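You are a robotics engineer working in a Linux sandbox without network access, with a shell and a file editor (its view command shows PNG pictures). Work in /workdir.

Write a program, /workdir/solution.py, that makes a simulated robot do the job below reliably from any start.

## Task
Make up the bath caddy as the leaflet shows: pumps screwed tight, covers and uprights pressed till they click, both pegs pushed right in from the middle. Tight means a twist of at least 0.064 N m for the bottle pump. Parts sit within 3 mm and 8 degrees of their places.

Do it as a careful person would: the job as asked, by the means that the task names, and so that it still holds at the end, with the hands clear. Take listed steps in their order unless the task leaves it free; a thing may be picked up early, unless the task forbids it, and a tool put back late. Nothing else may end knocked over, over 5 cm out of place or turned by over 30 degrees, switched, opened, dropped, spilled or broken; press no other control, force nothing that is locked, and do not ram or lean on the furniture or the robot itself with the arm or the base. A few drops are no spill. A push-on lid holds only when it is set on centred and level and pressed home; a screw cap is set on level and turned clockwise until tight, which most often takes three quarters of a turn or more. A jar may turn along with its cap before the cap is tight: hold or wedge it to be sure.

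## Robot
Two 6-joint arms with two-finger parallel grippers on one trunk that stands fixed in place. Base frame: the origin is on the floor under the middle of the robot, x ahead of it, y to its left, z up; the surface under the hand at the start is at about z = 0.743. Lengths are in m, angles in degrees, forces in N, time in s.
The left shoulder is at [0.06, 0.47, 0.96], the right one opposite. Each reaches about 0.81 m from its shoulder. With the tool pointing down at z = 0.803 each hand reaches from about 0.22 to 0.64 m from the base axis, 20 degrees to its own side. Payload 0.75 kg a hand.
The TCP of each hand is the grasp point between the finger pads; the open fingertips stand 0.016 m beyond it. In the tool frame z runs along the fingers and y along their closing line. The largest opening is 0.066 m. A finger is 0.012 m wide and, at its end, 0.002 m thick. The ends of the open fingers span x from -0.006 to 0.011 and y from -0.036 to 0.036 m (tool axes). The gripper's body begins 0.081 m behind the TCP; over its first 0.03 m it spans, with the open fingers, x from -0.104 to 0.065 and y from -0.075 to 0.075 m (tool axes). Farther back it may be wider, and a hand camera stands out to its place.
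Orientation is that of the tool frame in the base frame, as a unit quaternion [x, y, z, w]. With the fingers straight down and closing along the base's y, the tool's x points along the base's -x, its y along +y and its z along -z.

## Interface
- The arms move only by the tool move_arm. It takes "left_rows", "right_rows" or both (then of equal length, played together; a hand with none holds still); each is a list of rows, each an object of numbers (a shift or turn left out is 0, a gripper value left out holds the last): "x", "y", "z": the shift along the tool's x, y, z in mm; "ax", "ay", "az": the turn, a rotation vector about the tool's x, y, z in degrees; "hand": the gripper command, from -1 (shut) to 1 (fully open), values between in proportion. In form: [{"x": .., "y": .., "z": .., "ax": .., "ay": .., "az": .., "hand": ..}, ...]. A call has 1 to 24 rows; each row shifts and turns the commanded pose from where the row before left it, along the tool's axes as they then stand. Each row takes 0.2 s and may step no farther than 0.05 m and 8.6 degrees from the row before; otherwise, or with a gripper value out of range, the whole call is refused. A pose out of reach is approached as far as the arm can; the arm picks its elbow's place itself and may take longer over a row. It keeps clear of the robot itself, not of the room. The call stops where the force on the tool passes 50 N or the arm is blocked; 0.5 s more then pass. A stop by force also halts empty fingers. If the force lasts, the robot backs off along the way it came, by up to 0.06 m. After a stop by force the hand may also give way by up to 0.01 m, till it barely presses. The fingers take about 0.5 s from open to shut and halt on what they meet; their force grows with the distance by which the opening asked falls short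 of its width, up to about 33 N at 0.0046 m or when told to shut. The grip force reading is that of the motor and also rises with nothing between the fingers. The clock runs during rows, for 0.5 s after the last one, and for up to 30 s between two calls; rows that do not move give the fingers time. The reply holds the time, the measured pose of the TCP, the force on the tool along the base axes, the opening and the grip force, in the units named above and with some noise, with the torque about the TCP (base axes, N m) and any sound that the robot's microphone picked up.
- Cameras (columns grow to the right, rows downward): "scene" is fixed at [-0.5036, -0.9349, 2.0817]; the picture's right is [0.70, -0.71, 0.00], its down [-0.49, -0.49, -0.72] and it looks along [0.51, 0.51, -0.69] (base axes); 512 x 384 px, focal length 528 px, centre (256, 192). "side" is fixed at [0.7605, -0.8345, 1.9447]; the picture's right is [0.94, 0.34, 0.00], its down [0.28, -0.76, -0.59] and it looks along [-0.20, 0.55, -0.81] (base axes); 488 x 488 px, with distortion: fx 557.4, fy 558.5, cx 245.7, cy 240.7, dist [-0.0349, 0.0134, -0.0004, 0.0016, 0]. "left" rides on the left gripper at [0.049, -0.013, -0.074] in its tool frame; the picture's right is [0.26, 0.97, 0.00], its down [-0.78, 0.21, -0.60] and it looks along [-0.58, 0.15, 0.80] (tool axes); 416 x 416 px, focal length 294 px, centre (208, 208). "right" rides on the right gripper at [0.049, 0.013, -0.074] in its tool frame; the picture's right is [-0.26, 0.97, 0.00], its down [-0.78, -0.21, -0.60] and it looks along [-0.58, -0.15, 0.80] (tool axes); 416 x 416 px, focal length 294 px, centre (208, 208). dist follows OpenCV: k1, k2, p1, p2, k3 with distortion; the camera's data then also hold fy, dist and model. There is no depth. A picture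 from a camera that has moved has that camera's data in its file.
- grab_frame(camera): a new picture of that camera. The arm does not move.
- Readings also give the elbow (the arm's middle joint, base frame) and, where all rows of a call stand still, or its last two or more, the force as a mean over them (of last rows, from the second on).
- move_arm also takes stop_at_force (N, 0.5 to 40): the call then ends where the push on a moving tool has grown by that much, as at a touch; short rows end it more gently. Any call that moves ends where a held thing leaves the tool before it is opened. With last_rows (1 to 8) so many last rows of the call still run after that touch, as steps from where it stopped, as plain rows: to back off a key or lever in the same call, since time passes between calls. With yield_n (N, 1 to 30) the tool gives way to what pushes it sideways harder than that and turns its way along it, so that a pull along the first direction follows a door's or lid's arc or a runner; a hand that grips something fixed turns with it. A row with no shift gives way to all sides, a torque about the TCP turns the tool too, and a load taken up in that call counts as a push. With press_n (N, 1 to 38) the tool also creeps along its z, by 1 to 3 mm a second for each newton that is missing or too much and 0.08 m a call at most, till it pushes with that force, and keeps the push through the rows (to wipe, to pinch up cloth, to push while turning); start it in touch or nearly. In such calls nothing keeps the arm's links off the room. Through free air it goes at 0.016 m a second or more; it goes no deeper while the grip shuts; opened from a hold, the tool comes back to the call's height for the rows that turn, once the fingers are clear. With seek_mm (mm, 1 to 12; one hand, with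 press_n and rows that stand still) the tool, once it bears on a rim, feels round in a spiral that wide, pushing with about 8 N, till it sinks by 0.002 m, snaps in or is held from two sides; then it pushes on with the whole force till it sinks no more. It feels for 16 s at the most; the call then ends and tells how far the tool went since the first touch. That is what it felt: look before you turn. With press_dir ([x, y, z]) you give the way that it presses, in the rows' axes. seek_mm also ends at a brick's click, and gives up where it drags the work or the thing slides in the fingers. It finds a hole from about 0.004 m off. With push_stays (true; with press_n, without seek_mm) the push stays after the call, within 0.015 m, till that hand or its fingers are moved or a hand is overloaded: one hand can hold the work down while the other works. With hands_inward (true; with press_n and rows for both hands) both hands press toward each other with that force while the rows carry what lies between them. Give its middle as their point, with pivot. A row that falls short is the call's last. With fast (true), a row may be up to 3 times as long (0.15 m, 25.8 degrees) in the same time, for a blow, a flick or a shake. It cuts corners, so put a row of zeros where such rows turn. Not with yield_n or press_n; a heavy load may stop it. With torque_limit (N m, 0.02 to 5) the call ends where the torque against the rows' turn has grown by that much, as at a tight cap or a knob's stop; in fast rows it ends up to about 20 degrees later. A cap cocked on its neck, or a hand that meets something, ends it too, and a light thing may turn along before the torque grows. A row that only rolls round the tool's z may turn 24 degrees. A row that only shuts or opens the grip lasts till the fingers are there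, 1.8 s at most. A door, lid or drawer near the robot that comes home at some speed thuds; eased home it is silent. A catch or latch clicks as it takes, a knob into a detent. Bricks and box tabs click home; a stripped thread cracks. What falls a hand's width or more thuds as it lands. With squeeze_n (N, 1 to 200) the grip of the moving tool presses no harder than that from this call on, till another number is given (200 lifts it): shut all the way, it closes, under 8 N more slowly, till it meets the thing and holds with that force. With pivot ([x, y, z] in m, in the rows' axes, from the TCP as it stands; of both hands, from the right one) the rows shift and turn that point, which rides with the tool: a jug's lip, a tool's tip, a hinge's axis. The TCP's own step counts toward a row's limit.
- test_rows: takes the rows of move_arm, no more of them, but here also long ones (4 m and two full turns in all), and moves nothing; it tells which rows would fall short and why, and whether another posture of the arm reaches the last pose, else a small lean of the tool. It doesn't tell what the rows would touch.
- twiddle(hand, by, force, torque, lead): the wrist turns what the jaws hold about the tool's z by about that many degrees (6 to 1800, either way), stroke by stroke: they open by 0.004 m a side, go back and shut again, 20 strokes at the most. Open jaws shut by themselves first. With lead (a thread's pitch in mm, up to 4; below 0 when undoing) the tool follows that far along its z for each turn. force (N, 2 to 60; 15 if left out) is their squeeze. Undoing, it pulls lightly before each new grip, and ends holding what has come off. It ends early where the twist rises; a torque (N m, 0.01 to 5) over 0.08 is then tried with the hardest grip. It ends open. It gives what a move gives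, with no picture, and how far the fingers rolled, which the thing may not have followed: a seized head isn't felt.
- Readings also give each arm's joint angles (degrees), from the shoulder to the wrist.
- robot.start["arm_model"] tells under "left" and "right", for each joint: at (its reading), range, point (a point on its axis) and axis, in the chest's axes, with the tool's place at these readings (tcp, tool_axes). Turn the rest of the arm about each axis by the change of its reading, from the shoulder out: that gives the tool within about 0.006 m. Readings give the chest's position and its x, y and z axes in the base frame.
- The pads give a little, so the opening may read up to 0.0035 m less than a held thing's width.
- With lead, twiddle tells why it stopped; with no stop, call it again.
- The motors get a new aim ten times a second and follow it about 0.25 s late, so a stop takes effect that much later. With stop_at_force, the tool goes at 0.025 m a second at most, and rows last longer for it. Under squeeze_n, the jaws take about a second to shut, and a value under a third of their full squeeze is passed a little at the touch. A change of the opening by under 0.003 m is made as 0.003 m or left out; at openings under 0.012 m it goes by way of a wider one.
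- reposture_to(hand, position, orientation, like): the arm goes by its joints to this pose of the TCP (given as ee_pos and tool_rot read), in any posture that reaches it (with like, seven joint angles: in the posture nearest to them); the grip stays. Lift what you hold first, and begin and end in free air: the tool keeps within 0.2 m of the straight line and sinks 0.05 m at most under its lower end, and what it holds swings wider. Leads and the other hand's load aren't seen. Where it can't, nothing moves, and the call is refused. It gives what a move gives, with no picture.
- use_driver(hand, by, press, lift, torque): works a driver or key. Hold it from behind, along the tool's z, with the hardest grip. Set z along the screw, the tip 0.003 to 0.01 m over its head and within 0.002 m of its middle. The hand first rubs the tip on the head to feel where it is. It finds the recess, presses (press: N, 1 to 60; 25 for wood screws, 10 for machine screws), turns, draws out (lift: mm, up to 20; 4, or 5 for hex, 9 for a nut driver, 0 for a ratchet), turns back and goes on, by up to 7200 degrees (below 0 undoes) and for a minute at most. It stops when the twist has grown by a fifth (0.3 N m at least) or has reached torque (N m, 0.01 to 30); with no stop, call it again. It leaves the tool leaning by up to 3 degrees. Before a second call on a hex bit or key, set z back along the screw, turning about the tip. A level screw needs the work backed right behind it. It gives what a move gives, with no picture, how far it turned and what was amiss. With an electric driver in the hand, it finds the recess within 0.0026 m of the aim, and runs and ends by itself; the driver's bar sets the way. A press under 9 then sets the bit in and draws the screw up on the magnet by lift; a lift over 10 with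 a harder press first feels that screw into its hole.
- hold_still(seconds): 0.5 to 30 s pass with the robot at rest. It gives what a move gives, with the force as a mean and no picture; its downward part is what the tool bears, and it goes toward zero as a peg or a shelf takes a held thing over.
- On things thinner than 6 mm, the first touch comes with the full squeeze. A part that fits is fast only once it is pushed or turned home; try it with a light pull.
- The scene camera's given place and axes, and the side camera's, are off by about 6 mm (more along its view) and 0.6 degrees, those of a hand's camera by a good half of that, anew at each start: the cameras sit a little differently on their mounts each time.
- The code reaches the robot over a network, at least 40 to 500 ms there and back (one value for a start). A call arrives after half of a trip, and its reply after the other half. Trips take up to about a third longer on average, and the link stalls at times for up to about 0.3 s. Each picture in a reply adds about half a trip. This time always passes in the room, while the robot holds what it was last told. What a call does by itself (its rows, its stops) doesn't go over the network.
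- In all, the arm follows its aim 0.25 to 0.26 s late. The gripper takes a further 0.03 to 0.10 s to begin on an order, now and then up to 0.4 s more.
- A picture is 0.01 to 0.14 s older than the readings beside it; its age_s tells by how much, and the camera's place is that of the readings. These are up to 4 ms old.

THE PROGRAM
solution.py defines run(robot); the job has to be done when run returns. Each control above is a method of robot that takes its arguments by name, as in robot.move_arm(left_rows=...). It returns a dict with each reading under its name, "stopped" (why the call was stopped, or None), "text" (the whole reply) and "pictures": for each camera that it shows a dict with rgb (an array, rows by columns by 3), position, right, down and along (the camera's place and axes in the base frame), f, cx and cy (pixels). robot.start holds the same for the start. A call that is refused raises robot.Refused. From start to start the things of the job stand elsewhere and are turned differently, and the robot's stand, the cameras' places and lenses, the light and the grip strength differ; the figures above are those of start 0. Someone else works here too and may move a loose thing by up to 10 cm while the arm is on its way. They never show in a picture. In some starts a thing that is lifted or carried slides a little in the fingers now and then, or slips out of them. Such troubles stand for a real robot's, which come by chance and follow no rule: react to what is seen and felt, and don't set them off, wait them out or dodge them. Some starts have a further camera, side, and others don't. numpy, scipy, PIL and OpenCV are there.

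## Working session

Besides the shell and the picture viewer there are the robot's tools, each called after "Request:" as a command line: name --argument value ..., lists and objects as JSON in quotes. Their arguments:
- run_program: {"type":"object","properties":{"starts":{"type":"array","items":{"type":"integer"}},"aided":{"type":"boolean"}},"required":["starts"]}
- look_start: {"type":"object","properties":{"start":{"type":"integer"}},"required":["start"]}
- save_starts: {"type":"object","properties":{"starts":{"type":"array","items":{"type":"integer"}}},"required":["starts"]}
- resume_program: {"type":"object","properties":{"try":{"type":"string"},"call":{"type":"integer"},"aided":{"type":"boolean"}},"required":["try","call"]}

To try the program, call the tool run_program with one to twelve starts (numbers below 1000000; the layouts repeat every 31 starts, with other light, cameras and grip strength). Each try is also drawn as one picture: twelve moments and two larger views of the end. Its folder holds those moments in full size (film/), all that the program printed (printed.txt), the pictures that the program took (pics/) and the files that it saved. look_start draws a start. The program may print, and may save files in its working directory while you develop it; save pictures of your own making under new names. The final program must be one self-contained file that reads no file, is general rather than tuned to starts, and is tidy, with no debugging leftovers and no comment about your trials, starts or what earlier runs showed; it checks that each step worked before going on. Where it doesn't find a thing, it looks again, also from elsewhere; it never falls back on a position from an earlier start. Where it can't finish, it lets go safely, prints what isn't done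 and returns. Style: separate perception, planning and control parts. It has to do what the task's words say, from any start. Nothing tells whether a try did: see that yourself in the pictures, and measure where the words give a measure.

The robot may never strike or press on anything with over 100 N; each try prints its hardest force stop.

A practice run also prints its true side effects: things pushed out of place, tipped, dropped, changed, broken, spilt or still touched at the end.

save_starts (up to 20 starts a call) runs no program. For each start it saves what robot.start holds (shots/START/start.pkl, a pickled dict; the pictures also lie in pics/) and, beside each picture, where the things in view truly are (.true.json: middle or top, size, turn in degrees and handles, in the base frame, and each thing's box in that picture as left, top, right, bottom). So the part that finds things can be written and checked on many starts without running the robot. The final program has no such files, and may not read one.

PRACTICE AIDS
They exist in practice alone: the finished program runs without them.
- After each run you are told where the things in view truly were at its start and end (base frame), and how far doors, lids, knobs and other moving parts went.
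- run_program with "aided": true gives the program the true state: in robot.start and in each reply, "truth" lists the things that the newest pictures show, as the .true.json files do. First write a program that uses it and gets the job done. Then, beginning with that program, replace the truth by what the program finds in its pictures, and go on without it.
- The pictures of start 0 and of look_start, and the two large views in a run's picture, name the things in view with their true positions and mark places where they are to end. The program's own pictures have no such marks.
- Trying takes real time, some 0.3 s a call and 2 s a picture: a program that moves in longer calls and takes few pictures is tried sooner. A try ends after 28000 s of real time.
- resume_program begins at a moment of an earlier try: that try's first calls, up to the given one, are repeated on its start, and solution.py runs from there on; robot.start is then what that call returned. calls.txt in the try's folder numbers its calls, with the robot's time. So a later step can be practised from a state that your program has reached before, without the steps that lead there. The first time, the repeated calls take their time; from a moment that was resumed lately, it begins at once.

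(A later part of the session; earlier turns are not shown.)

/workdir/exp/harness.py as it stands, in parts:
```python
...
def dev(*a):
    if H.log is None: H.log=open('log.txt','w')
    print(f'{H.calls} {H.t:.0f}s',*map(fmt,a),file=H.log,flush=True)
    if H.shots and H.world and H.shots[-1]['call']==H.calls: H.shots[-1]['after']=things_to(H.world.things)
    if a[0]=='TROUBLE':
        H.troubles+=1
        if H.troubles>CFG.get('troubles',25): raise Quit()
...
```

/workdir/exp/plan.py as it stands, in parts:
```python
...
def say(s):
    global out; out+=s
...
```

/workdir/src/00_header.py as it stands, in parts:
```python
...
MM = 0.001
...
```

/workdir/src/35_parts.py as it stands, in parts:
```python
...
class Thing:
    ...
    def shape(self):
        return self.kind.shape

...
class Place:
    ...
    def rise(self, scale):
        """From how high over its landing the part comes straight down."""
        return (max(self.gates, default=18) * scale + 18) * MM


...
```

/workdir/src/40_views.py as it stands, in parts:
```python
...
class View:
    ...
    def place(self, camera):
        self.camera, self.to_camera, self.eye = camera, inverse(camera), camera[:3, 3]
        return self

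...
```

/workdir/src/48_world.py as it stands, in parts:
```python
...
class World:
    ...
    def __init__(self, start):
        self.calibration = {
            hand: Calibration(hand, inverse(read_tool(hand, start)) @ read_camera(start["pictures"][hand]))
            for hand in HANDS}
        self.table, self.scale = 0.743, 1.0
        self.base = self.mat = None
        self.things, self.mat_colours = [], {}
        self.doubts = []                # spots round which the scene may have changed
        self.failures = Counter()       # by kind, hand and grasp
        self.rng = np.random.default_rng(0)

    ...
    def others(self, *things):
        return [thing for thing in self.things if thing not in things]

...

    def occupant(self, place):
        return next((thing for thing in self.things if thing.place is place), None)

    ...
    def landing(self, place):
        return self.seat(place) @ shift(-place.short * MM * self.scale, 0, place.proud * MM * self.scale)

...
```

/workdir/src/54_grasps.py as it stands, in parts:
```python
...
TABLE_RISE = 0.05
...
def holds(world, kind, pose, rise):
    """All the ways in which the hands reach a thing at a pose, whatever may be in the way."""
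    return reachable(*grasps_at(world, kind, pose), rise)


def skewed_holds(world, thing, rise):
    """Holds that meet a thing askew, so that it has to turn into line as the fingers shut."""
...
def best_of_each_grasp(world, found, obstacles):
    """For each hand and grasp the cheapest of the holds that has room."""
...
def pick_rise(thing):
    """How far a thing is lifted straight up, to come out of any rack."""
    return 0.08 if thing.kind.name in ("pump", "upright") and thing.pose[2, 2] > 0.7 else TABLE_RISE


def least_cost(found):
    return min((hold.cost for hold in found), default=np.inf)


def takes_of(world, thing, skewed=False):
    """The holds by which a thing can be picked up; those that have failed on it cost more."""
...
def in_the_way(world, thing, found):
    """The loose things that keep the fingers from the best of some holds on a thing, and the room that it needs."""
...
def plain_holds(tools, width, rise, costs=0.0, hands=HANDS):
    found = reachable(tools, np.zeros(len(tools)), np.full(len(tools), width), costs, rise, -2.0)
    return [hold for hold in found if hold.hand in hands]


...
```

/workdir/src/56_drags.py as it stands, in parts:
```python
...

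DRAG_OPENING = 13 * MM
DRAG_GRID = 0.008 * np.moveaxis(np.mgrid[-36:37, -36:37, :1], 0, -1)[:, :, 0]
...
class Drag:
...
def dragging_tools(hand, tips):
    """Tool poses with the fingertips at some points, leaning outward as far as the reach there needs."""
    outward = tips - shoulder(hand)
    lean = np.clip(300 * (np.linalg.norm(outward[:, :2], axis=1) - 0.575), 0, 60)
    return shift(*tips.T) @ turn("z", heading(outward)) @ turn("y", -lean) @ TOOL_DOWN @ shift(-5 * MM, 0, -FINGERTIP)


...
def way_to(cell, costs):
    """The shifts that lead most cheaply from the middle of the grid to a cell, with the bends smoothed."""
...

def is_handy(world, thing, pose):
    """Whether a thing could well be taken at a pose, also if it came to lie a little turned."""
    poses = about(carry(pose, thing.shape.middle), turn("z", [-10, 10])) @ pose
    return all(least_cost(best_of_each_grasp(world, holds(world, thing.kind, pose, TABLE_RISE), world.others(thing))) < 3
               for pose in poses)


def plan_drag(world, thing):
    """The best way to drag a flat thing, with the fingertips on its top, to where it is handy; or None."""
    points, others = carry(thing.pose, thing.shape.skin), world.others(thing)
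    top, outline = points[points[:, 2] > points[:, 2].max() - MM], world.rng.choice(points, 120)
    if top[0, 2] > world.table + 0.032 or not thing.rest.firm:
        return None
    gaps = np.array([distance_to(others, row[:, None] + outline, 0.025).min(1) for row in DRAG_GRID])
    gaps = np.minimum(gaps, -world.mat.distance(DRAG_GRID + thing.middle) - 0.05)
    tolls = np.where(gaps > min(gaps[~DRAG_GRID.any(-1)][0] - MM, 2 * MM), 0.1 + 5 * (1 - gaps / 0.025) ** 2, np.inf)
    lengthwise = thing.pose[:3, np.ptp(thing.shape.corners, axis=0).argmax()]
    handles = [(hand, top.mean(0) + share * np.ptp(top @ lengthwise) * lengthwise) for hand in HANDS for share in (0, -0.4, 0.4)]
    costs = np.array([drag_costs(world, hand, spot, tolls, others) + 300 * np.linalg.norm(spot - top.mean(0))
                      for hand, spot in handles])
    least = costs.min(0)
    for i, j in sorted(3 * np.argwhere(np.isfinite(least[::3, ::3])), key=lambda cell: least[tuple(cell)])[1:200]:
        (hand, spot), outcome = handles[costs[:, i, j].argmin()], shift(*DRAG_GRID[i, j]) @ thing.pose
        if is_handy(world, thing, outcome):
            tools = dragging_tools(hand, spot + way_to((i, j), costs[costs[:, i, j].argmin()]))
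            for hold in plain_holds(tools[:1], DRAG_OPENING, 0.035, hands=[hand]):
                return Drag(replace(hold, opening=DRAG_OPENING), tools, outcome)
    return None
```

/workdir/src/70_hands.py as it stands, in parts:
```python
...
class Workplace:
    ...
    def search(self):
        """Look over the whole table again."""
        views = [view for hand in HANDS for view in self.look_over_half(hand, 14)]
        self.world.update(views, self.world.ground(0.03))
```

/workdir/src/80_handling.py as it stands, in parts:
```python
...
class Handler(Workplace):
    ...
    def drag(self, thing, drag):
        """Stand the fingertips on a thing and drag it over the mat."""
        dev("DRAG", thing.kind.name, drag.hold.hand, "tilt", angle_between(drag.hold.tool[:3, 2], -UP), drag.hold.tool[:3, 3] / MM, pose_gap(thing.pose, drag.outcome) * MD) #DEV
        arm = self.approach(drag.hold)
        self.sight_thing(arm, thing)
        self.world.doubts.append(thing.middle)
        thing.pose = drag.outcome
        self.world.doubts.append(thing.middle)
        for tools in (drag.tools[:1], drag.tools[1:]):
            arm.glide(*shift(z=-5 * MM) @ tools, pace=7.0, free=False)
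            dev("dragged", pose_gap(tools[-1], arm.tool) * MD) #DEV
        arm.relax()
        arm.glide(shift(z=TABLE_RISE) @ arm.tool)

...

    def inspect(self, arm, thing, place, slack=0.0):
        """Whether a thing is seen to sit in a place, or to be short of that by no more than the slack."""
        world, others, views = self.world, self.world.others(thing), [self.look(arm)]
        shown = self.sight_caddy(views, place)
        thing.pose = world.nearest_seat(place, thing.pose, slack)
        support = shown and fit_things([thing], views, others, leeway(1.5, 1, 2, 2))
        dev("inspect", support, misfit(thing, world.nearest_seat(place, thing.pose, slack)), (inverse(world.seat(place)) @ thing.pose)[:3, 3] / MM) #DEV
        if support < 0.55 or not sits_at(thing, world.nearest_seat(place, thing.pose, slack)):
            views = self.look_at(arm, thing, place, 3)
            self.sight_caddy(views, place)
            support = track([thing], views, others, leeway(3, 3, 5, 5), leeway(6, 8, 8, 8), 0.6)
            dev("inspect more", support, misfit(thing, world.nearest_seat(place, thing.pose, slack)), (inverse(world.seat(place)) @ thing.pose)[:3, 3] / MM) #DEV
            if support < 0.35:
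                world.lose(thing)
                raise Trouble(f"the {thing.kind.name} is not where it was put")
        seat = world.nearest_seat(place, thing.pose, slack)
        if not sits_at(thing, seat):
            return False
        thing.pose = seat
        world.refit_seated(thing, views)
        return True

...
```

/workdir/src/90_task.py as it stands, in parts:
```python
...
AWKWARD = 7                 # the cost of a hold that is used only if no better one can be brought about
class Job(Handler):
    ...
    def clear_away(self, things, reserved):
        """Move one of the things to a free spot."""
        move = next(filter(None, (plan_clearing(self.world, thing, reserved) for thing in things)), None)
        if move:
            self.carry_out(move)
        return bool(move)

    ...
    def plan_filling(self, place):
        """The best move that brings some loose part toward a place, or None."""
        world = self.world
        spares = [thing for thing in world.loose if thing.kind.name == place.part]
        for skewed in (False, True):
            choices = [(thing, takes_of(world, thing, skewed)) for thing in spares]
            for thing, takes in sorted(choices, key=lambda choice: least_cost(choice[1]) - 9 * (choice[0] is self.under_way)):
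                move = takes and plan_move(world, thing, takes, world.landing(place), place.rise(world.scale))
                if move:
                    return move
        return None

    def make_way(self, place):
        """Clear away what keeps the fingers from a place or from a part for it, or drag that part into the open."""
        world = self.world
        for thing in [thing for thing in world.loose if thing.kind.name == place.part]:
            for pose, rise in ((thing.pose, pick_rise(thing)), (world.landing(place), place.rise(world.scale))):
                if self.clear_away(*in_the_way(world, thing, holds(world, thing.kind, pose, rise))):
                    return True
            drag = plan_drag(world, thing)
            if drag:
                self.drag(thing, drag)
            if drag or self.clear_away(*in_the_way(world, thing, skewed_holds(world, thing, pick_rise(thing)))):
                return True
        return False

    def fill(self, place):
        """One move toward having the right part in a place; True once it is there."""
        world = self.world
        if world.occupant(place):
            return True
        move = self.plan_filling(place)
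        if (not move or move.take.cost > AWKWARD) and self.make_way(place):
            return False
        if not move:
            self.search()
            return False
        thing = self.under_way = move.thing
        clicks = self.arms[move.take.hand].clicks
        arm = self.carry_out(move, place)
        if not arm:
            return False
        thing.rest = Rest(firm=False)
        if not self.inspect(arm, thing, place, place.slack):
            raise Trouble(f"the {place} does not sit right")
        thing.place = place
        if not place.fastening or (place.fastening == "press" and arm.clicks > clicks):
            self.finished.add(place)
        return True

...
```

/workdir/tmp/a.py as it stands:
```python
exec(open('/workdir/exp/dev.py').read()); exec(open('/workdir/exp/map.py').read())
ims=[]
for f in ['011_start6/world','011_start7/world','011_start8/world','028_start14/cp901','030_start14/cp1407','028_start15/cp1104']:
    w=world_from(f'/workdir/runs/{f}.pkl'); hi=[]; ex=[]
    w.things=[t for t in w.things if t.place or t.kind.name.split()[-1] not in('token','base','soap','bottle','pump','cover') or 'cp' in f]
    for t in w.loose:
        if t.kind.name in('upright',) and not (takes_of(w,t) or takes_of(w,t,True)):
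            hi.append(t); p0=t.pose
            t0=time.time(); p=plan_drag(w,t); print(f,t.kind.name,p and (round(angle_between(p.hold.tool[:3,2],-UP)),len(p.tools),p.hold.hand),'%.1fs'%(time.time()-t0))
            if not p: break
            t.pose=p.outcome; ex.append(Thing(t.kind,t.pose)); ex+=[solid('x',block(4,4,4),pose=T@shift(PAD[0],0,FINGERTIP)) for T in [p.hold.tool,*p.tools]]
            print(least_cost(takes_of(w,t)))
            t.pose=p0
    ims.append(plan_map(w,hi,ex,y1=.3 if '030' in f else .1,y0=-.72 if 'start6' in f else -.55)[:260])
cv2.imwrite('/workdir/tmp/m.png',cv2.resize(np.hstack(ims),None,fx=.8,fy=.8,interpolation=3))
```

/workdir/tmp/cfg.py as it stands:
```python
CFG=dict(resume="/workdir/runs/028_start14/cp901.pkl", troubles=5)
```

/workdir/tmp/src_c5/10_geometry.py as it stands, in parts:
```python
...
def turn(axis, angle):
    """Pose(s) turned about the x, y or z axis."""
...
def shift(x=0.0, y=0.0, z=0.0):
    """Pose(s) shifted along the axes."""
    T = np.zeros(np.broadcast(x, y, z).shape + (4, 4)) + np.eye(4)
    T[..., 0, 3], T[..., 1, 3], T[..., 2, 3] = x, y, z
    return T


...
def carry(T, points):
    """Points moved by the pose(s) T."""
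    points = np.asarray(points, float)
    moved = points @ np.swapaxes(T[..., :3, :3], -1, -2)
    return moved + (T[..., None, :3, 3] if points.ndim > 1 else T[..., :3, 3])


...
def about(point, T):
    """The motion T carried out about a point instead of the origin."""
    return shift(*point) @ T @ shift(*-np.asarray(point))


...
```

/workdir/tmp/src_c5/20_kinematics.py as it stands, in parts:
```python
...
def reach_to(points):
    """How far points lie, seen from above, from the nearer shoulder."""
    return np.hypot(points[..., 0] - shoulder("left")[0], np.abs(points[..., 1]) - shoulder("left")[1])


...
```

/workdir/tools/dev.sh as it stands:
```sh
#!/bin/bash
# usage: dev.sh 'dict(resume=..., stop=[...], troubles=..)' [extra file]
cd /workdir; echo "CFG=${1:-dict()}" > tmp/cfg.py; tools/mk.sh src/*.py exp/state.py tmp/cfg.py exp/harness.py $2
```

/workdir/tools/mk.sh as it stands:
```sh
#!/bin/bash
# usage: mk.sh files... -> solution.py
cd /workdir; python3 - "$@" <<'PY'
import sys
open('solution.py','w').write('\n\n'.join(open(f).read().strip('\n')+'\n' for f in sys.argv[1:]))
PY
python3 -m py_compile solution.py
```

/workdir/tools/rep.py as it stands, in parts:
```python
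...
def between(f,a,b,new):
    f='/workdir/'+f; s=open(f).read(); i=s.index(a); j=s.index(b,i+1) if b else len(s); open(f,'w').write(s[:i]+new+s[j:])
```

View /workdir/tmp/m.png

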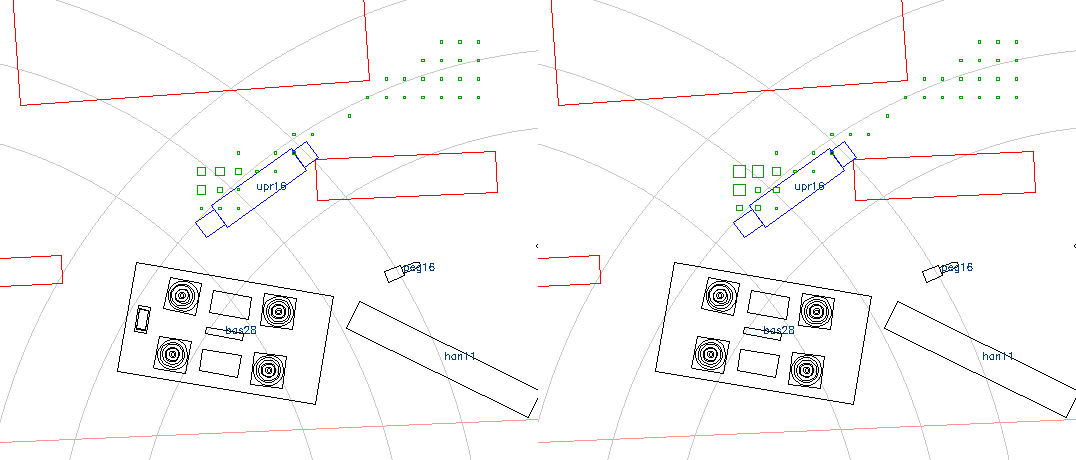

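```bash
cd /workdir && export OMP_NUM_THREADS=1 && tools/ed <<'E'
f='src/56_drags.py'
between(f,'def is_handy(','def plan_drag(','''def awkwardness(world, thing, pose):
    """What it would cost to take a thing at a pose, given that it may come to lie a little turned."""
    poses = about(carry(pose, thing.shape.middle), turn("z", [-10, 0, 10])) @ pose
    found = [best_of_each_grasp(world, holds(world, thing.kind, pose, TABLE_RISE), world.others(thing)) for pose in poses]
    return np.mean([min(least_cost(some), 12) for some in found])


''')
s=open(f).read(); i=s.index('    least = costs.min(0)')
s=s[:i]+'''    least = costs.min(0)
    cells = sorted(map(tuple, 3 * np.argwhere(np.isfinite(least[::3, ::3]))), key=least.item)[1:200]
    outlook = {cell: awkwardness(world, thing, shift(*DRAG_GRID[cell]) @ thing.pose) for cell in cells}
    bound = awkwardness(world, thing, thing.pose) - 2
    for cell in sorted((cell for cell in cells if outlook[cell] < bound), key=lambda cell: outlook[cell] + least[cell] / 20):
        best = costs[:, cell[0], cell[1]].argmin()
        hand, spot = handles[best]
        tools = dragging_tools(hand, spot + way_to(cell, costs[best]))
        for hold in plain_holds(tools[:1], DRAG_OPENING, 0.035, hands=[hand]):
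            return Drag(replace(hold, opening=DRAG_OPENING), tools, shift(*DRAG_GRID[cell]) @ thing.pose)
    return None
'''
s=s.replace('to where it is handy; or None','to where it is easier to take; or None')
open(f,'w').write(s)
rep('src/80_handling.py','shift(z=-5 * MM) @ tools','shift(z=-8 * MM) @ tools')
f='src/90_task.py'
between(f,'    def make_way(','    def fill(','''    def draw_in(self, place):
        """Drag a part for a place into the open if it lies where it is hard to take."""
        world = self.world
        for thing in world.spares(place):
            drag = least_cost(takes_of(world, thing)) > AWKWARD and world.failures[thing.kind] < 4 and plan_drag(world, thing)
            if drag:
                world.failures[thing.kind] += 1
                self.drag(thing, drag)
                return True
        return False

    def make_way(self, place):
        """Clear away something that keeps the fingers from a place or from a part for it."""
        world = self.world
        for thing in world.spares(place):
            for found in (holds(world, thing.kind, thing.pose, pick_rise(thing)),
                          holds(world, thing.kind, world.landing(place), place.rise(world.scale)),
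                          skewed_holds(world, thing, pick_rise(thing))):
                if self.clear_away(*in_the_way(world, thing, found)):
                    return True
        return False

''')
rep(f,'''        spares = [thing for thing in world.loose if thing.kind.name == place.part]
        for skewed in (False, True):
            choices = [(thing, takes_of(world, thing, skewed)) for thing in spares]
            for thing, takes in sorted(choices, key=lambda choice: least_cost(choice[1]) - 9 * (choice[0] is self.under_way)):
''','''        for skewed in (False, True):
            choices = {thing: takes_of(world, thing, skewed) for thing in world.spares(place)}
            order = {thing: least_cost(takes) - 9 * (thing is self.under_way) for thing, takes in choices.items()}
            if place.part == "upright":         # a standing upright may bar the way to the other one
                order = {thing: order[thing] - 100 * reach_to(thing.middle) for thing in order}
            for thing, takes in sorted(choices.items(), key=lambda choice: order[choice[0]]):
''','''        move = self.plan_filling(place)
        if (not move''','''        if self.draw_in(place):
            return False
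        move = self.plan_filling(place)
        if (not move''')
rep('src/48_world.py','''    def occupant(self''','''    def spares(self, place):
        return [thing for thing in self.loose if thing.kind.name == place.part]

    def occupant(self''','self.failures = Counter()       # by kind, hand and grasp','self.failures = Counter()       # by kind, hand and grasp; by kind alone, how often it was dragged')
rep('exp/plan.py',"    def inspect(","    def drag(s,t,d): say(' DRAG(%s %d)'%(t.kind.name,len(d.tools))); t.pose=d.outcome\n    def inspect(")
E
python tmp/a.py; ls -d runs/011_* runs/028_* | xargs -n1 basename | xargs -P2 -n1 python exp/plan.py
```

```text
011_start6/world upright (36, 40, 'right') 4.1s
0.9659304491239881
011_start7/world upright (19, 17, 'right') 5.7s
1.037326976317679
011_start8/world upright (26, 35, 'right') 3.3s
0.7551679592703848
028_start14/cp901 upright (36, 13, 'right') 3.1s
1.604052468400939
030_start14/cp1407 upright (29, 7, 'right') 1.0s
1.6898155596009685
028_start15/cp1104 upright (23, 39, 'right') 8.3s
0.8976524269429497
011_start1: sur [base]L15 tok:R1 soa:R0 soa:R15 bot:L15 bot:L15 bot:L45 bot:L15 pum:L22 pum:L30 pum:L1 pum:L34(4/7) cov:L30 cov:L30 cov:L30 cov:L45 upr:R15(3/13):R30 upr:R30 han:R0 peg:R15 peg:R0 t21
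011_start0: sur [base]R0 tok:R27 soa:R0 soa:R30 bot:L0 bot:L30 bot:L0 bot:L30 pum:L4:L31 pum:L30 pum:L0 pum:L29(6/12):L46 cov:L0 cov:L30 cov:L15 cov:L30 upr:R30(2/12):R15(3/12):R45 upr:R15 han:R0 peg:R15 peg:R0 t25
011_start10: sur [base]R45 tok:R13 soa:R15 soa:R31 bot:L0 bot:L0 bot:L15 bot:L0 pum:L35 pum:L0 pum:L3(1/7):L46 pum:L3 cov:L15 cov:L0 cov:L47 cov:L45 upr:R30 upr:R45 han:R15 peg:R0 peg:R30 t23
011_start2: sur [handle]R0 [base]R15 tok:R45 soa:R0 soa:R0 bot:L45 bot:R45 bot:L30 bot:L45 pum:L36 pum:L60(2/12):R34 pum:L18 pum:L12(3/8):L46 cov:L15 cov:L0:R15 cov:L0 cov:L15 upr DRAG(upright 28):R30(3/11):R15/10 upr:L0(1/8):R30 han:R0 peg:R0/10 peg:R0 t28
011_start3: sur [base]R30 tok:R1 soa:R15 soa:R0 bot:L45(4/7) bot:L0:R30 bot:L30 bot:L30:R30 pum:L31 pum:L75(4/14):R48(5/7)/180 pum:L15(3/9):L31 pum:L16(6/17):L31 cov:L30 cov:L0:R15 cov:L45 cov:L30 upr:R15(7/18):R45/20 upr:R0 han:R0 peg:R0/10 peg:R30 t26
011_start4: sur [peg]R0 [base]R30 tok:R0 soa:R45 soa:R0 bot:L0:R15 bot:R0 bot:L15:R0 bot:L15:R0 pum:R60 pum:L45(2/9):R31 pum:L45 pum:L30(5/11):R31 cov:R30 cov:R47 cov:L15 cov:L0:R30 upr DRAG(upright 28):R60/10 upr:R30 han:R15 peg:R0/10 peg:R31(5/7) t35
011_start5: sur [base]R0 tok:R2 soa:R0 soa:R0 bot:L30 bot:L60(5/11) bot:L30 bot:L30(1/8):R30 pum:L15 pum:R60 pum:L15(4/12):L46 pum:L44(6/22):R31 cov:L15 cov:L0(0/6):L30 cov:L15 cov:L45:R30 upr:R30 upr:R30 han:R0 peg:R0 peg:R30 t22
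011_start6: sur !there is no room for the base within reach tok:R30 soa STUCK(0.72,-0.12,0.77) soa:R45 bot:R60(3/6) bot:L0(0/6):R30 bot:L60(6/10) bot:L15:R15 pum:L1(0/6):L46 !the hand does not get there pum:L44(2/11):R16 !the hand does not get there pum:L13(5/12):L31 !the hand does not get there pum:L16(9/22):R31 !the hand does not get there pum !the hand does not get there pum !the hand does not get there pum !the hand does not get there pum !the hand does not get there t27
011_start7: sur [base]L15 tok:R14 soa:R0 soa:R15 bot:L0 bot:L30 bot:L30 bot:L45 pum:L15:L46 pum:L8(1/6):L46 pum:L1 pum:L30 cov:L0 cov:L45 cov:L30 cov:L45 upr DRAG(upright 16):L45(6/8) upr:R30 han:R15 peg:R30 peg:R0 t22
011_start9: sur [base]L15 tok:R1 soa:R0 soa:R0 bot:L0 bot:L30 bot:L0 bot:L30 pum:L31 pum:L30 pum:L1 pum:L29(5/15):L46 cov:L0 cov:L47 cov:L15 cov:L45 upr:R30(3/13):R15 upr:R30 han:R0 peg:R30 peg:R0 t21
011_start8: sur [black soap]R0 [base]L15 tok:R15 soa:R0 soa:R36(8/9) bot:L0 bot [green bottle]L15:L61(8/12) bot:L15 bot:L45 pum:L21 pum:L29(0/6):L31 pum:L30 pum:L15 cov:L21 cov:L45 cov:L0 cov:L30 upr DRAG(upright 35):R15(2/13):R15 upr:R15 han:R0 peg:R0(0/6):R30 peg:R0 t33
028_start11: sur [pink bottle]L0 [black soap]R0 [base]R15 tok:R1 soa:R0 soa:R15 bot:L0 bot:L30 bot:L0 bot:L30 pum:L5:L31 pum:L30 pum:L0 pum:L20(4/12):L46 cov:L45 cov:L45 cov:L0 cov:L47 upr:R45 upr:R30 han:R15 peg:R30 peg:R0 t29
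028_start12: sur [base]L15 tok:R0 soa:R0 soa:R0 bot:L15 bot:L30 bot:L0 bot:L30 pum:L1 pum:L45 pum:L0 pum:L30 cov:L15 cov:L45 cov:L15 cov:L45 upr:R30 upr:R15 han:R0 peg:R15 peg:R0 t21
028_start14: sur [base]L15 tok:R1 soa:R0 soa:R30 bot:L15 bot:L30 bot:L0 bot:L45(3/7) pum:L31 pum:L30 pum:L18 pum STUCK cov:L15 cov:L30 cov:L15 cov:L15 upr DRAG(upright 13):L45 upr:R0(5/10) han:R15 peg:R0:R30 peg:R0 t18
028_start13: sur tok:R0 soa:R30 soa:R0 bot:L15 bot:R0 bot:L0:R0 bot:R15 pum:L16 pum:L45 pum:L43 pum:R48(6/8)/100 cov:L15 cov:R30 cov:L0:L45 cov:L45:R15 upr:R30(2/13):R0 upr:R30/10 han:R0 peg:R0 peg:R0 t21
028_start16: sur [base]R0 tok:R30 soa:R0 soa:R0 bot:L0 bot:R30 bot:L0 bot:R30 pum:L44 pum:L15:L46 pum:L16 pum:L30(4/10):L46 cov:L15 cov:L0:L45 cov:L15 cov:L45 upr:R30(3/13):R15 upr:R30 han:R0 peg:R0 peg:R0 t25
028_start15: sur [base]R15 tok:R1 soa:R0 soa:R45(2/6) bot:L45 bot:L60(5/12):R15 bot:L30 bot:R60(5/9) pum:L45 pum [pump]L20(6/11):L20(5/20):L16(0/14):R34(6/9) pum:L31 pum:L30(7/13):L46 cov:L15 cov:L0:R30 cov:L30 cov:L45 upr DRAG(upright 39):R30/10 upr:R15 han:R0 peg:R0/10 peg:R15 t41
```

```bash
cd /workdir && sed -i 's/^DRAG_OPENING = 13/DRAG_OPENING = 5/' src/56_drags.py && tools/dev.sh 'dict(resume="/workdir/runs/028_start15/cp1104.pkl", troubles=5)'; tools/ed <<'E'
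rep('src/70_hands.py','''        """Look over the whole table again."""
''','''        """Look over the whole table again."""
        dev("TROUBLE", "search") #DEV
''')
E
tools/dev.sh 'dict(resume="/workdir/runs/028_start15/cp1104.pkl", troubles=5)'
```

```text
(no output)
```

Request:
resume_program --try "028_start15" --call 1104

```text
start 15: the program ran to its end; ended at 2618 s after 175 calls; force stops 0; side effects: none; picture: runs/031_start15/film.png
truly, at the start (base frame, m): caddy base middle [0.48, -0.079, 0.75], turned 89.0 degrees; blue refill bottle middle [0.727, 0.316, 0.779], turned 15.0 degrees; pink refill bottle middle [0.643, 0.005, 0.779], turned 157.0 degrees; green refill bottle middle [0.339, 0.256, 0.779], turned -28.0 degrees; yellow refill bottle middle [0.632, -0.072, 0.779], turned -155.0 degrees; orange wrapped soap middle [0.762, -0.456, 0.765], turned -166.0 degrees; black wrapped soap middle [0.323, -0.055, 0.765], turned -10.0 degrees; wooden bath token middle [0.601, -0.428, 0.773], turned -91.0 degrees; caddy handle middle [0.359, -0.398, 0.742], turned -87.0 degrees; locking peg middle [0.44, -0.387, 0.744], turned -54.0 degrees; locking peg middle [0.56, -0.477, 0.744], turned 103.0 degrees; bottle pump middle [0.662, 0.144, 0.749], turned 144.0 degrees; clear pump cover middle [0.318, 0.011, 0.755], turned -9.0 degrees; bottle pump middle [0.584, 0.125, 0.749], turned -6.0 degrees; clear pump cover middle [0.422, 0.094, 0.755], turned 88.0 degrees; bottle pump middle [0.557, 0.134, 0.755], turned -86.0 degrees
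truly, at the end (base frame, m): caddy base middle [0.423, -0.151, 0.75], turned 56.0 degrees; blue refill bottle middle [0.487, -0.122, 0.784], turned -34.0 degrees; pink refill bottle middle [0.42, -0.222, 0.784], turned -123.0 degrees; green refill bottle middle [0.426, -0.081, 0.784], turned 56.0 degrees; yellow refill bottle middle [0.359, -0.181, 0.784], turned -34.0 degrees; orange wrapped soap middle [0.454, -0.171, 0.771], turned 56.0 degrees; black wrapped soap middle [0.393, -0.13, 0.771], turned 57.0 degrees; wooden bath token middle [0.423, -0.151, 0.776], turned 57.0 degrees; caddy handle middle [0.423, -0.151, 0.89], turned -124.0 degrees; locking peg middle [0.478, -0.068, 0.904], turned 56.0 degrees; locking peg middle [0.367, -0.234, 0.904], turned -123.0 degrees; bottle pump middle [0.359, -0.181, 0.804], turned 95.0 degrees; clear pump cover middle [0.42, -0.222, 0.833], turned 73.0 degrees; bottle pump middle [0.426, -0.081, 0.804], turned -38.0 degrees; clear pump cover middle [0.487, -0.122, 0.833], turned 150.0 degrees; bottle pump middle [0.42, -0.222, 0.804], turned -175.0 degrees
done 20 of 20; troubles 0 cpu 30
```

```bash
cd /workdir && tools/lg 031_start15 0 9999 | tail -120
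```

```text
1106 ===== survey cpu 3 real 1512
1106 bas93 lea0 pum94 tok96 han86 yel87 gre68 pin83 blu64 bla85 ora90 upr91 upr85 tok77 peg73 peg75 cov94 cov91 cov59 pu
1106 ===== right upright cpu 3 real 1512
1106 DRAG upright right tilt 22.9 [691 -316.6 768.1] [-72 -264 0 -0 0 -0]
1109 sight upright 0.94 [0.8 0]
1110 dragged [1.3 -0.5 0.5 0.2 -0.7 -0.3]
1113 dragged [3.6 1.7 -0.8 -0.3 -0.9 0.3]
1146 MOVE upright right 135 final cost 1.87 4.42 at [629.4 -565.8 743.2] tilt 15.0 q [-2 65 42 -15 76 103]
1148 sight upright 0.89 [0.7 0.2]
1149 down [0.5 -0.4 -0.5 -0.2 0.2 0.1] op 57.0 57.0
1150 shut [0.5 -0.1 -0.6 -0.1 0.2 0] op 31.8 33.0
1153 load 0.89 [0 -0.2 -0 0.1 -0.2 0.2] op 31.8
1156 load 0.84 [-0.2 0 0.3 -0 0 -0.1] op 31.8
1156 unshown 59
1163 caddy 0.76 450 [-0.7 -0.6 -0.6 0.1 -0 -0.1]
1163 watch 0.83 [1 -1 -0.5 -0.3 -0.6 0.3] foot [1.4 -1.4 1.1 -0.2 -0.6 -0.4]
1167 over [0.1 0.2 0.5 0.1 -0.2 0.3]
1168 gate 20.4 [0.3 0.1 9.9 -0.1 -0.1 0]
1169 bottom [1.5 1.2 0 0.6 -0.2 -0.2]
1174 caddy 0.80 153 [2.7 0.8 0.6 0.3 -0.3 -0.1]
1174 inspect 0.86 [0.5 0.8] [0.4 0.8 1.1]
1177 caddy 0.82 359 [-2.2 -0.9 -1.3 -0.1 0.2 0.2]
1180    >> heard: snap
1180 press 10 [0.7 0.4 1 0.1 -0.2 -0] [-0.9 -0.3 14.9]
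1184 caddy 0.82 360 [-0.3 0.3 -0.1 0.2 -0 -0]
1184 inspect 0.89 [0.7 0.8] [0.1 0.3 0.3]
1184 ===== handle cpu 21 real 1633
1184 MOVE handle right 15 final cost 0.69 1.39 at [364.4 -397.2 741.2] tilt 0.00 q [14 22 129 -0 29 -79]
1186 sight handle 0.92 [1.3 0.1]
1187 down [-3.7 -0.1 -1.7 -0.2 0.8 0.3] op 61.1 60.8
1189 shut [0.8 -0.2 0.3 -0.1 -0.3 0] op 35.8 36.8
1191 load 0.80 [0.3 -0.2 -0.4 0.1 0.1 0.1] op 35.8
1194 load 0.92 [-0.1 0 -0 -0.1 0.1 0] op 35.8
1194 caddy 0.72 67 [-0.8 -0.3 0.5 -0.4 -0 -0.7]
1194 host [0 0 0]
1194 host [0 0 0]
1196 over [-0.1 -0.3 0.4 -0 0.1 -0]
1197 gate 29.1 [1.2 -0.7 21.8 -0.2 -0.2 0.1]
1198 bottom [1.1 -0.2 0.3 0.3 -0.3 0.1]
1203 caddy 0.75 146 [0.2 -0.4 0.5 -0 -0 0.3]
1203 host [-0 -0.1 0]
1203 host [0 0 0]
1203 inspect 0.85 [0.7 0.8] [-0.5 0.4 -0.1]
1203 ===== left peg cpu 22 real 1660
1203 MOVE peg right 48 final cost 0.68 1.58 at [445 -384.4 743.4] tilt 0.00 q [14 30 111 -0 39 68]
1205 sight peg 0.85 [0.7 0.3]
1206 down [2.1 -0.5 0.8 0.1 -0.5 0.2] op 37.8 37.6
1208 shut [-0.5 -0.3 -0.1 -0 0.2 -0.1] op 12.4 13.6
1210 load 0.86 [-0.4 0 0.5 0 -1.1 -0.2] op 12.4
1213 load 0.68 [-0.2 -0.2 0.4 0 0.1 0.2] op 12.4
1213 caddy 0.74 74 [0.5 0.6 -0.9 0 -0 0.2]
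1213 host [0.2 -0 0]
1222 caddy 0.83 991 [-0.5 0.8 1 0.1 0.2 0]
1222 host [-0 -0 -0]
1222 watch 0.88 [-0.2 0.2 -0.8 -0.7 1.1 -0.3] foot [-0.1 0.5 0.5 0.7 1.1 0.2]
1225 over [-0.4 -0.4 -1.5 -0.1 0 0.1]
1226 landed [0 -0.3 0.7 0 -0.1 0]
1227 slid 1.00 [12.7 19.7 1.7 0.1 -0.1 -0.2]
1232 caddy 0.80 123 [0.4 -0.7 -0.8 0 -0.2 0]
1232 host [0 0 0]
1232 inspect 0.82 [0.3 1.5] [-7.8 -0.2 0.1]
1234 caddy 0.82 248 [0.5 -0.1 0.6 -0.1 -0 -0]
1234 host [0 0 -0]
1238 squeezed [0.3 0.1 -0.3 0.1 -0.1 0] -0.57
1242 caddy 0.68 251 [-0.8 -0.5 -0.3 0.1 0.1 0.1]
1242 host [-0 0.1 0]
1242 inspect 0.82 [1 0.4] [-0.4 -0.8 0.4]
1242 ===== right peg cpu 26 real 1722
1242 MOVE peg right 95 final cost 0.84 2.16 at [565.5 -474.4 743.4] tilt 15.0 q [-8 51 70 15 66 61]
1245 sight peg 0.86 [0.9 0.3]
1246 down [-0.8 1.3 2.7 0.1 0.1 0.3] op 28.8 28.6
1248 shut [0.3 -1.8 1.3 -0.1 -0.2 -0.1] op 12.4 13.6
1251 load 0.89 [0 -0.1 -0.1 0.1 -0.1 0] op 12.4
1254 load 0.81 [0.2 0 -0.1 -0 -0.5 -0] op 12.4
1254 caddy 0.80 163 [0.4 -0.5 -0.1 -0.2 -0.2 -0.1]
1254 host [0.1 -0.8 0]
1262 caddy 0.70 911 [-0.8 1.2 0.3 0.2 0.2 0.1]
1262 host [-0 0.1 0]
1262 watch 0.81 [0.1 -0.2 0.2 -0.1 0.1 -0.3] foot [0.2 0.3 -0.2 -0.1 -0.1 0.2]
1263 over [0.6 0.5 0.7 0.2 -0.1 0.3]
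1264 landed [-0.2 0.1 1 0.3 -0.1 0]
1265 slid 1.00 [-12.8 -20.1 0.2 0.3 -0.1 0.3]
1270 caddy 0.80 185 [0.4 -1 -0.4 -0.2 -0.2 0]
1270 host [0 -0 -0]
1270 inspect 0.79 [0.3 1.1] [-6.9 -0.1 -0.3]
1272 caddy 0.79 338 [0.7 0 -0 -0 -0 -0.2]
1272 host [0.2 -0.1 -0]
1274 squeezed [-0.1 0.1 -1.1 -0.1 0.1 0.2] -0.37
1277 caddy 0.78 334 [0.4 0.5 0.8 -0.2 0.1 -0]
1277 host [0.1 -0.1 -0]
1277 inspect 0.84 [0.6 0.9] [-0.3 -0.6 0]
1277 ===== end cpu 30 real 1784
```

```bash
cd /workdir && tools/dev.sh 'dict(troubles=12)'
```

```text
(no output)
```

Request:
run_program --starts '[17,18,19,20,21,22]'

```text
start 17: the program ran to its end; ended at 3387 s after 1732 calls; force stops 0; side effects: none; picture: runs/032_start17/film.png
truly, at the start (base frame, m): caddy base middle [0.538, 0.026, 0.747], turned -90.0 degrees; blue refill bottle middle [0.649, 0.373, 0.778], turned 66.0 degrees; pink refill bottle middle [0.685, 0.267, 0.778], turned -153.0 degrees; green refill bottle middle [0.445, 0.507, 0.778], turned -134.0 degrees; yellow refill bottle middle [0.385, 0.344, 0.778], turned -156.0 degrees; orange wrapped soap middle [0.669, 0.105, 0.764], turned -133.0 degrees; black wrapped soap middle [0.467, -0.156, 0.764], turned -97.0 degrees; wooden bath token middle [0.632, -0.341, 0.772], turned -92.0 degrees; caddy handle middle [0.364, -0.164, 0.739], turned -94.0 degrees; locking peg middle [0.49, -0.407, 0.741], turned 103.0 degrees; locking peg middle [0.517, -0.248, 0.741], turned 11.0 degrees; bottle pump middle [0.548, 0.489, 0.746], turned -95.0 degrees; clear pump cover middle [0.397, 0.205, 0.752], turned -43.0 degrees; bottle pump middle [0.588, 0.348, 0.746], turned -5.0 degrees; clear pump cover middle [0.473, 0.275, 0.759], turned -75.0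 degrees; bottle pump middle [0.612, 0.27, 0.746], turned 160.0 degrees
truly, at the end (base frame, m): caddy base middle [0.388, 0.009, 0.747], turned -100.0 degrees; blue refill bottle middle [0.439, 0.066, 0.784], turned -11.0 degrees; pink refill bottle middle [0.417, -0.062, 0.784], turned 170.0 degrees; green refill bottle middle [0.361, 0.078, 0.784], turned -100.0 degrees; yellow refill bottle middle [0.338, -0.049, 0.784], turned -100.0 degrees; orange wrapped soap middle [0.427, 0.003, 0.77], turned -100.0 degrees; black wrapped soap middle [0.35, 0.016, 0.77], turned -99.0 degrees; wooden bath token middle [0.389, 0.008, 0.775], turned -99.0 degrees; caddy handle middle [0.388, -0.312, 0.739], turned -82.0 degrees; locking peg middle [0.49, -0.407, 0.741], turned 103.0 degrees; locking peg middle [0.517, -0.248, 0.741], turned 11.0 degrees; bottle pump middle [0.439, 0.066, 0.806], turned 128.0 degrees; clear pump cover middle [0.361, 0.078, 0.836], turned 83.0 degrees; bottle pump middle [0.338, -0.049, 0.806], turned 131.0 degrees; clear pump cover middle [0.439, 0.066, 0.836], turned 19.0 degrees; bottle pump middle [0.361, 0.078, 0.806], turned 163.0 degrees
done 16 of 20; troubles 13 cpu 232

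start 18: the program ran to its end; ended at 1322 s after 624 calls; force stops 0; side effects: none; picture: runs/032_start18/film.png
truly, at the start (base frame, m): caddy base middle [0.435, 0.109, 0.754], turned -3.0 degrees; blue refill bottle middle [0.613, 0.432, 0.786], turned -75.0 degrees; pink refill bottle middle [0.619, 0.232, 0.786], turned -15.0 degrees; green refill bottle middle [0.691, 0.496, 0.786], turned 31.0 degrees; yellow refill bottle middle [0.643, 0.133, 0.786], turned 88.0 degrees; orange wrapped soap middle [0.321, -0.009, 0.771], turned 176.0 degrees; black wrapped soap middle [0.327, -0.188, 0.771], turned -137.0 degrees; wooden bath token middle [0.616, -0.269, 0.78], turned -89.0 degrees; caddy handle middle [0.447, -0.13, 0.746], turned -78.0 degrees; locking peg middle [0.534, -0.344, 0.748], turned -158.0 degrees; locking peg middle [0.544, -0.156, 0.748], turned 58.0 degrees; bottle pump middle [0.43, 0.535, 0.754], turned -167.0 degrees; clear pump cover middle [0.348, 0.328, 0.76], turned 2.0 degrees; bottle pump middle [0.452, 0.412, 0.754], turned 17.0 degrees; clear pump cover middle [0.414, 0.348, 0.767], turned -89.0 degrees; bottle pump middle [0.482, 0.336, 0.797], turned 9.0 degrees
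truly, at the end (base frame, m): caddy base middle [0.42, 0.141, 0.754], turned -38.0 degrees; blue refill bottle middle [0.613, 0.432, 0.786], turned -75.0 degrees; pink refill bottle middle [0.619, 0.232, 0.786], turned -15.0 degrees; green refill bottle middle [0.691, 0.496, 0.786], turned 31.0 degrees; yellow refill bottle middle [0.643, 0.133, 0.786], turned 88.0 degrees; orange wrapped soap middle [0.321, -0.009, 0.771], turned 176.0 degrees; black wrapped soap middle [0.327, -0.188, 0.771], turned -137.0 degrees; wooden bath token middle [0.616, -0.269, 0.78], turned -89.0 degrees; caddy handle middle [0.447, -0.13, 0.746], turned -78.0 degrees; locking peg middle [0.534, -0.344, 0.748], turned -158.0 degrees; locking peg middle [0.544, -0.156, 0.748], turned 58.0 degrees; bottle pump middle [0.43, 0.535, 0.754], turned -167.0 degrees; clear pump cover middle [0.348, 0.328, 0.76], turned 2.0 degrees; bottle pump middle [0.452, 0.412, 0.754], turned 17.0 degrees; clear pump cover middle [0.414, 0.348, 0.767], turned -89.0 degrees; bottle pump middle [0.482, 0.336, 0.797], turned 9.0 degrees
done 0 of 20; troubles 13 cpu 162

start 19: the program ran to its end; ended at 2871 s after 1516 calls; force stops 0; side effects: none; picture: runs/032_start19/film.png
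truly, at the start (base frame, m): caddy base middle [0.336, -0.08, 0.758], turned -99.0 degrees; blue refill bottle middle [0.464, 0.401, 0.789], turned 4.0 degrees; pink refill bottle middle [0.557, -0.135, 0.789], turned -87.0 degrees; green refill bottle middle [0.679, 0.263, 0.789], turned 12.0 degrees; yellow refill bottle middle [0.6, 0.415, 0.789], turned 21.0 degrees; orange wrapped soap middle [0.545, -0.044, 0.774], turned 27.0 degrees; black wrapped soap middle [0.404, -0.575, 0.774], turned -177.0 degrees; wooden bath token middle [0.541, -0.458, 0.783], turned -93.0 degrees; caddy handle middle [0.287, -0.403, 0.749], turned -104.0 degrees; locking peg middle [0.4, -0.304, 0.752], turned -22.0 degrees; locking peg middle [0.476, -0.333, 0.752], turned -37.0 degrees; clear pump cover middle [0.379, 0.097, 0.77], turned -95.0 degrees; bottle pump middle [0.586, 0.206, 0.757], turned -162.0 degrees; clear pump cover middle [0.311, 0.114, 0.77], turned -57.0 degrees; bottle pump middle [0.475, 0.161, 0.8], turned -93.0 degrees; clear pump cover middle [0.304, 0.237, 0.763], turned -22.0 degrees
truly, at the end (base frame, m): caddy base middle [0.335, -0.08, 0.758], turned -100.0 degrees; blue refill bottle middle [0.384, -0.024, 0.795], turned 80.0 degrees; pink refill bottle middle [0.362, -0.152, 0.795], turned 170.0 degrees; green refill bottle middle [0.306, -0.01, 0.795], turned -100.0 degrees; yellow refill bottle middle [0.284, -0.137, 0.795], turned -10.0 degrees; orange wrapped soap middle [0.374, -0.087, 0.781], turned 81.0 degrees; black wrapped soap middle [0.296, -0.073, 0.781], turned -100.0 degrees; wooden bath token middle [0.335, -0.08, 0.786], turned 80.0 degrees; caddy handle middle [0.287, -0.403, 0.749], turned -104.0 degrees; locking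 peg middle [0.4, -0.304, 0.752], turned -22.0 degrees; locking peg middle [0.476, -0.333, 0.752], turned -37.0 degrees; clear pump cover middle [0.384, -0.024, 0.847], turned 102.0 degrees; bottle pump middle [0.384, -0.024, 0.817], turned 85.0 degrees; clear pump cover middle [0.362, -0.152, 0.847], turned 179.0 degrees; bottle pump middle [0.306, -0.01, 0.817], turned 34.0 degrees; clear pump cover middle [0.306, -0.01, 0.847], turned 54.0 degrees
done 16 of 20; troubles 13 cpu 209

start 20: the program ran to its end; ended at 2433 s after 1159 calls; force stops 0; side effects: none; picture: runs/032_start20/film.png
truly, at the start (base frame, m): caddy base middle [0.53, -0.144, 0.749], turned -171.0 degrees; blue refill bottle middle [0.36, 0.266, 0.778], turned 136.0 degrees; pink refill bottle middle [0.682, 0.158, 0.778], turned -151.0 degrees; green refill bottle middle [0.682, 0.388, 0.778], turned -35.0 degrees; yellow refill bottle middle [0.421, 0.396, 0.778], turned 2.0 degrees; orange wrapped soap middle [0.67, -0.433, 0.764], turned -20.0 degrees; black wrapped soap middle [0.315, -0.203, 0.764], turned -82.0 degrees; wooden bath token middle [0.558, -0.463, 0.772], turned -96.0 degrees; caddy handle middle [0.314, -0.407, 0.741], turned -78.0 degrees; locking peg middle [0.413, -0.468, 0.743], turned 144.0 degrees; locking peg middle [0.476, -0.467, 0.743], turned -127.0 degrees; bottle pump middle [0.599, 0.233, 0.748], turned -62.0 degrees; clear pump cover middle [0.376, 0.075, 0.754], turned -64.0 degrees; bottle pump middle [0.531, 0.218, 0.788], turned -96.0 degrees; clear pump cover middle [0.428, 0.159, 0.754], turned -156.0 degrees; bottle pump middle [0.485, 0.089, 0.748], turned -7.0 degrees
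truly, at the end (base frame, m): caddy base middle [0.401, -0.133, 0.749], turned 113.0 degrees; blue refill bottle middle [0.412, -0.064, 0.783], turned -67.0 degrees; pink refill bottle middle [0.457, -0.175, 0.783], turned 113.0 degrees; green refill bottle middle [0.345, -0.093, 0.783], turned -67.0 degrees; yellow refill bottle middle [0.39, -0.202, 0.783], turned 22.0 degrees; orange wrapped soap middle [0.435, -0.119, 0.77], turned -67.0 degrees; black wrapped soap middle [0.367, -0.148, 0.77], turned 112.0 degrees; wooden bath token middle [0.401, -0.133, 0.775], turned -67.0 degrees; caddy handle middle [0.401, -0.134, 0.888], turned 113.0 degrees; locking peg middle [0.44, -0.225, 0.902], turned -67.0 degrees; locking peg middle [0.363, -0.042, 0.902], turned 113.0 degrees; bottle pump middle [0.345, -0.093, 0.803], turned 124.0 degrees; clear pump cover middle [0.345, -0.093, 0.831], turned 56.0 degrees; bottle pump middle [0.412, -0.064, 0.803], turned -49.0 degrees; clear pump cover middle [0.412, -0.064, 0.831], turned 72.0 degrees; bottle pump middle [0.39, -0.202, 0.803], turned -83.0 degrees
done 20 of 20; troubles 3 cpu 150

start 21: the program ran to its end; ended at 1866 s after 1001 calls; force stops 0; side effects: none; picture: runs/032_start21/film.png
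truly, at the start (base frame, m): caddy base middle [0.515, 0.06, 0.75], turned 7.0 degrees; blue refill bottle middle [0.582, 0.604, 0.778], turned 83.0 degrees; pink refill bottle middle [0.753, 0.381, 0.778], turned 157.0 degrees; green refill bottle middle [0.656, 0.203, 0.778], turned 43.0 degrees; yellow refill bottle middle [0.726, 0.276, 0.778], turned -144.0 degrees; orange wrapped soap middle [0.351, -0.044, 0.765], turned -35.0 degrees; black wrapped soap middle [0.668, -0.143, 0.765], turned 66.0 degrees; wooden bath token middle [0.611, -0.288, 0.773], turned -87.0 degrees; caddy handle middle [0.404, -0.232, 0.743], turned 135.0 degrees; locking peg middle [0.584, -0.401, 0.745], turned 119.0 degrees; locking peg middle [0.556, -0.316, 0.745], turned -149.0 degrees; bottle pump middle [0.419, 0.402, 0.75], turned 152.0 degrees; clear pump cover middle [0.323, 0.176, 0.755], turned 99.0 degrees; bottle pump middle [0.474, 0.376, 0.788], turned -87.0 degrees; clear pump cover middle [0.333, 0.291, 0.755], turned -57.0 degrees; bottle pump middle [0.439, 0.278, 0.755], turned -83.0 degrees
truly, at the end (base frame, m): caddy base middle [0.387, -0.001, 0.75], turned -92.0 degrees; blue refill bottle middle [0.582, 0.604, 0.778], turned 83.0 degrees; pink refill bottle middle [0.753, 0.381, 0.778], turned 157.0 degrees; green refill bottle middle [0.656, 0.203, 0.778], turned 43.0 degrees; yellow refill bottle middle [0.726, 0.276, 0.778], turned -144.0 degrees; orange wrapped soap middle [0.423, -0.002, 0.771], turned -93.0 degrees; black wrapped soap middle [0.668, -0.143, 0.765], turned 66.0 degrees; wooden bath token middle [0.387, -0.001, 0.775], turned -92.0 degrees; caddy handle middle [0.404, -0.232, 0.743], turned 135.0 degrees; locking peg middle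 [0.584, -0.401, 0.745], turned 119.0 degrees; locking peg middle [0.556, -0.316, 0.745], turned -149.0 degrees; bottle pump middle [0.419, 0.402, 0.75], turned 152.0 degrees; clear pump cover middle [0.323, 0.176, 0.755], turned 99.0 degrees; bottle pump middle [0.474, 0.376, 0.788], turned -87.0 degrees; clear pump cover middle [0.333, 0.291, 0.755], turned -57.0 degrees; bottle pump middle [0.439, 0.278, 0.755], turned -83.0 degrees
done 2 of 20; troubles 13 cpu 180

start 22: the program ran to its end; ended at 560 s after 302 calls; force stops 3, the hardest at 62 N; side effects: none; picture: runs/032_start22/film.png
truly, at the start (base frame, m): caddy base middle [0.401, 0.019, 0.763], turned 5.0 degrees; blue refill bottle middle [0.509, 0.572, 0.792], turned 169.0 degrees; pink refill bottle middle [0.646, 0.12, 0.792], turned -130.0 degrees; green refill bottle middle [0.438, 0.155, 0.792], turned -166.0 degrees; yellow refill bottle middle [0.62, 0.271, 0.792], turned -10.0 degrees; orange wrapped soap middle [0.531, -0.385, 0.779], turned -165.0 degrees; black wrapped soap middle [0.301, -0.127, 0.779], turned -96.0 degrees; wooden bath token middle [0.593, -0.301, 0.786], turned -89.0 degrees; caddy handle middle [0.386, -0.371, 0.756], turned 103.0 degrees; locking peg middle [0.524, -0.218, 0.758], turned -60.0 degrees; locking peg middle [0.492, -0.287, 0.758], turned 20.0 degrees; bottle pump middle [0.376, 0.496, 0.762], turned -69.0 degrees; clear pump cover middle [0.294, 0.187, 0.768], turned -144.0 degrees; bottle pump middle [0.513, 0.386, 0.768], turned 122.0 degrees; clear pump cover middle [0.317, 0.272, 0.768], turned -114.0 degrees; bottle pump middle [0.432, 0.329, 0.762], turned 24.0 degrees
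truly, at the end (base frame, m): caddy base middle [0.415, -0.015, 0.763], turned -76.0 degrees; blue refill bottle middle [0.509, 0.572, 0.792], turned 169.0 degrees; pink refill bottle middle [0.646, 0.12, 0.792], turned -130.0 degrees; green refill bottle middle [0.438, 0.155, 0.792], turned -166.0 degrees; yellow refill bottle middle [0.62, 0.271, 0.792], turned -10.0 degrees; orange wrapped soap middle [0.531, -0.385, 0.779], turned -165.0 degrees; black wrapped soap middle [0.301, -0.127, 0.779], turned -96.0 degrees; wooden bath token middle [0.593, -0.301, 0.786], turned -89.0 degrees; caddy handle middle [0.386, -0.371, 0.756], turned 103.0 degrees; locking peg middle [0.524, -0.218, 0.758], turned -60.0 degrees; locking peg middle [0.492, -0.287, 0.758], turned 20.0 degrees; bottle pump middle [0.376, 0.496, 0.762], turned -69.0 degrees; clear pump cover middle [0.294, 0.187, 0.768], turned -144.0 degrees; bottle pump middle [0.513, 0.386, 0.768], turned 122.0 degrees; clear pump cover middle [0.317, 0.272, 0.768], turned -114.0 degrees; bottle pump middle [0.432, 0.329, 0.762], turned 24.0 degrees
done 0 of 20; troubles 13 cpu 84
```

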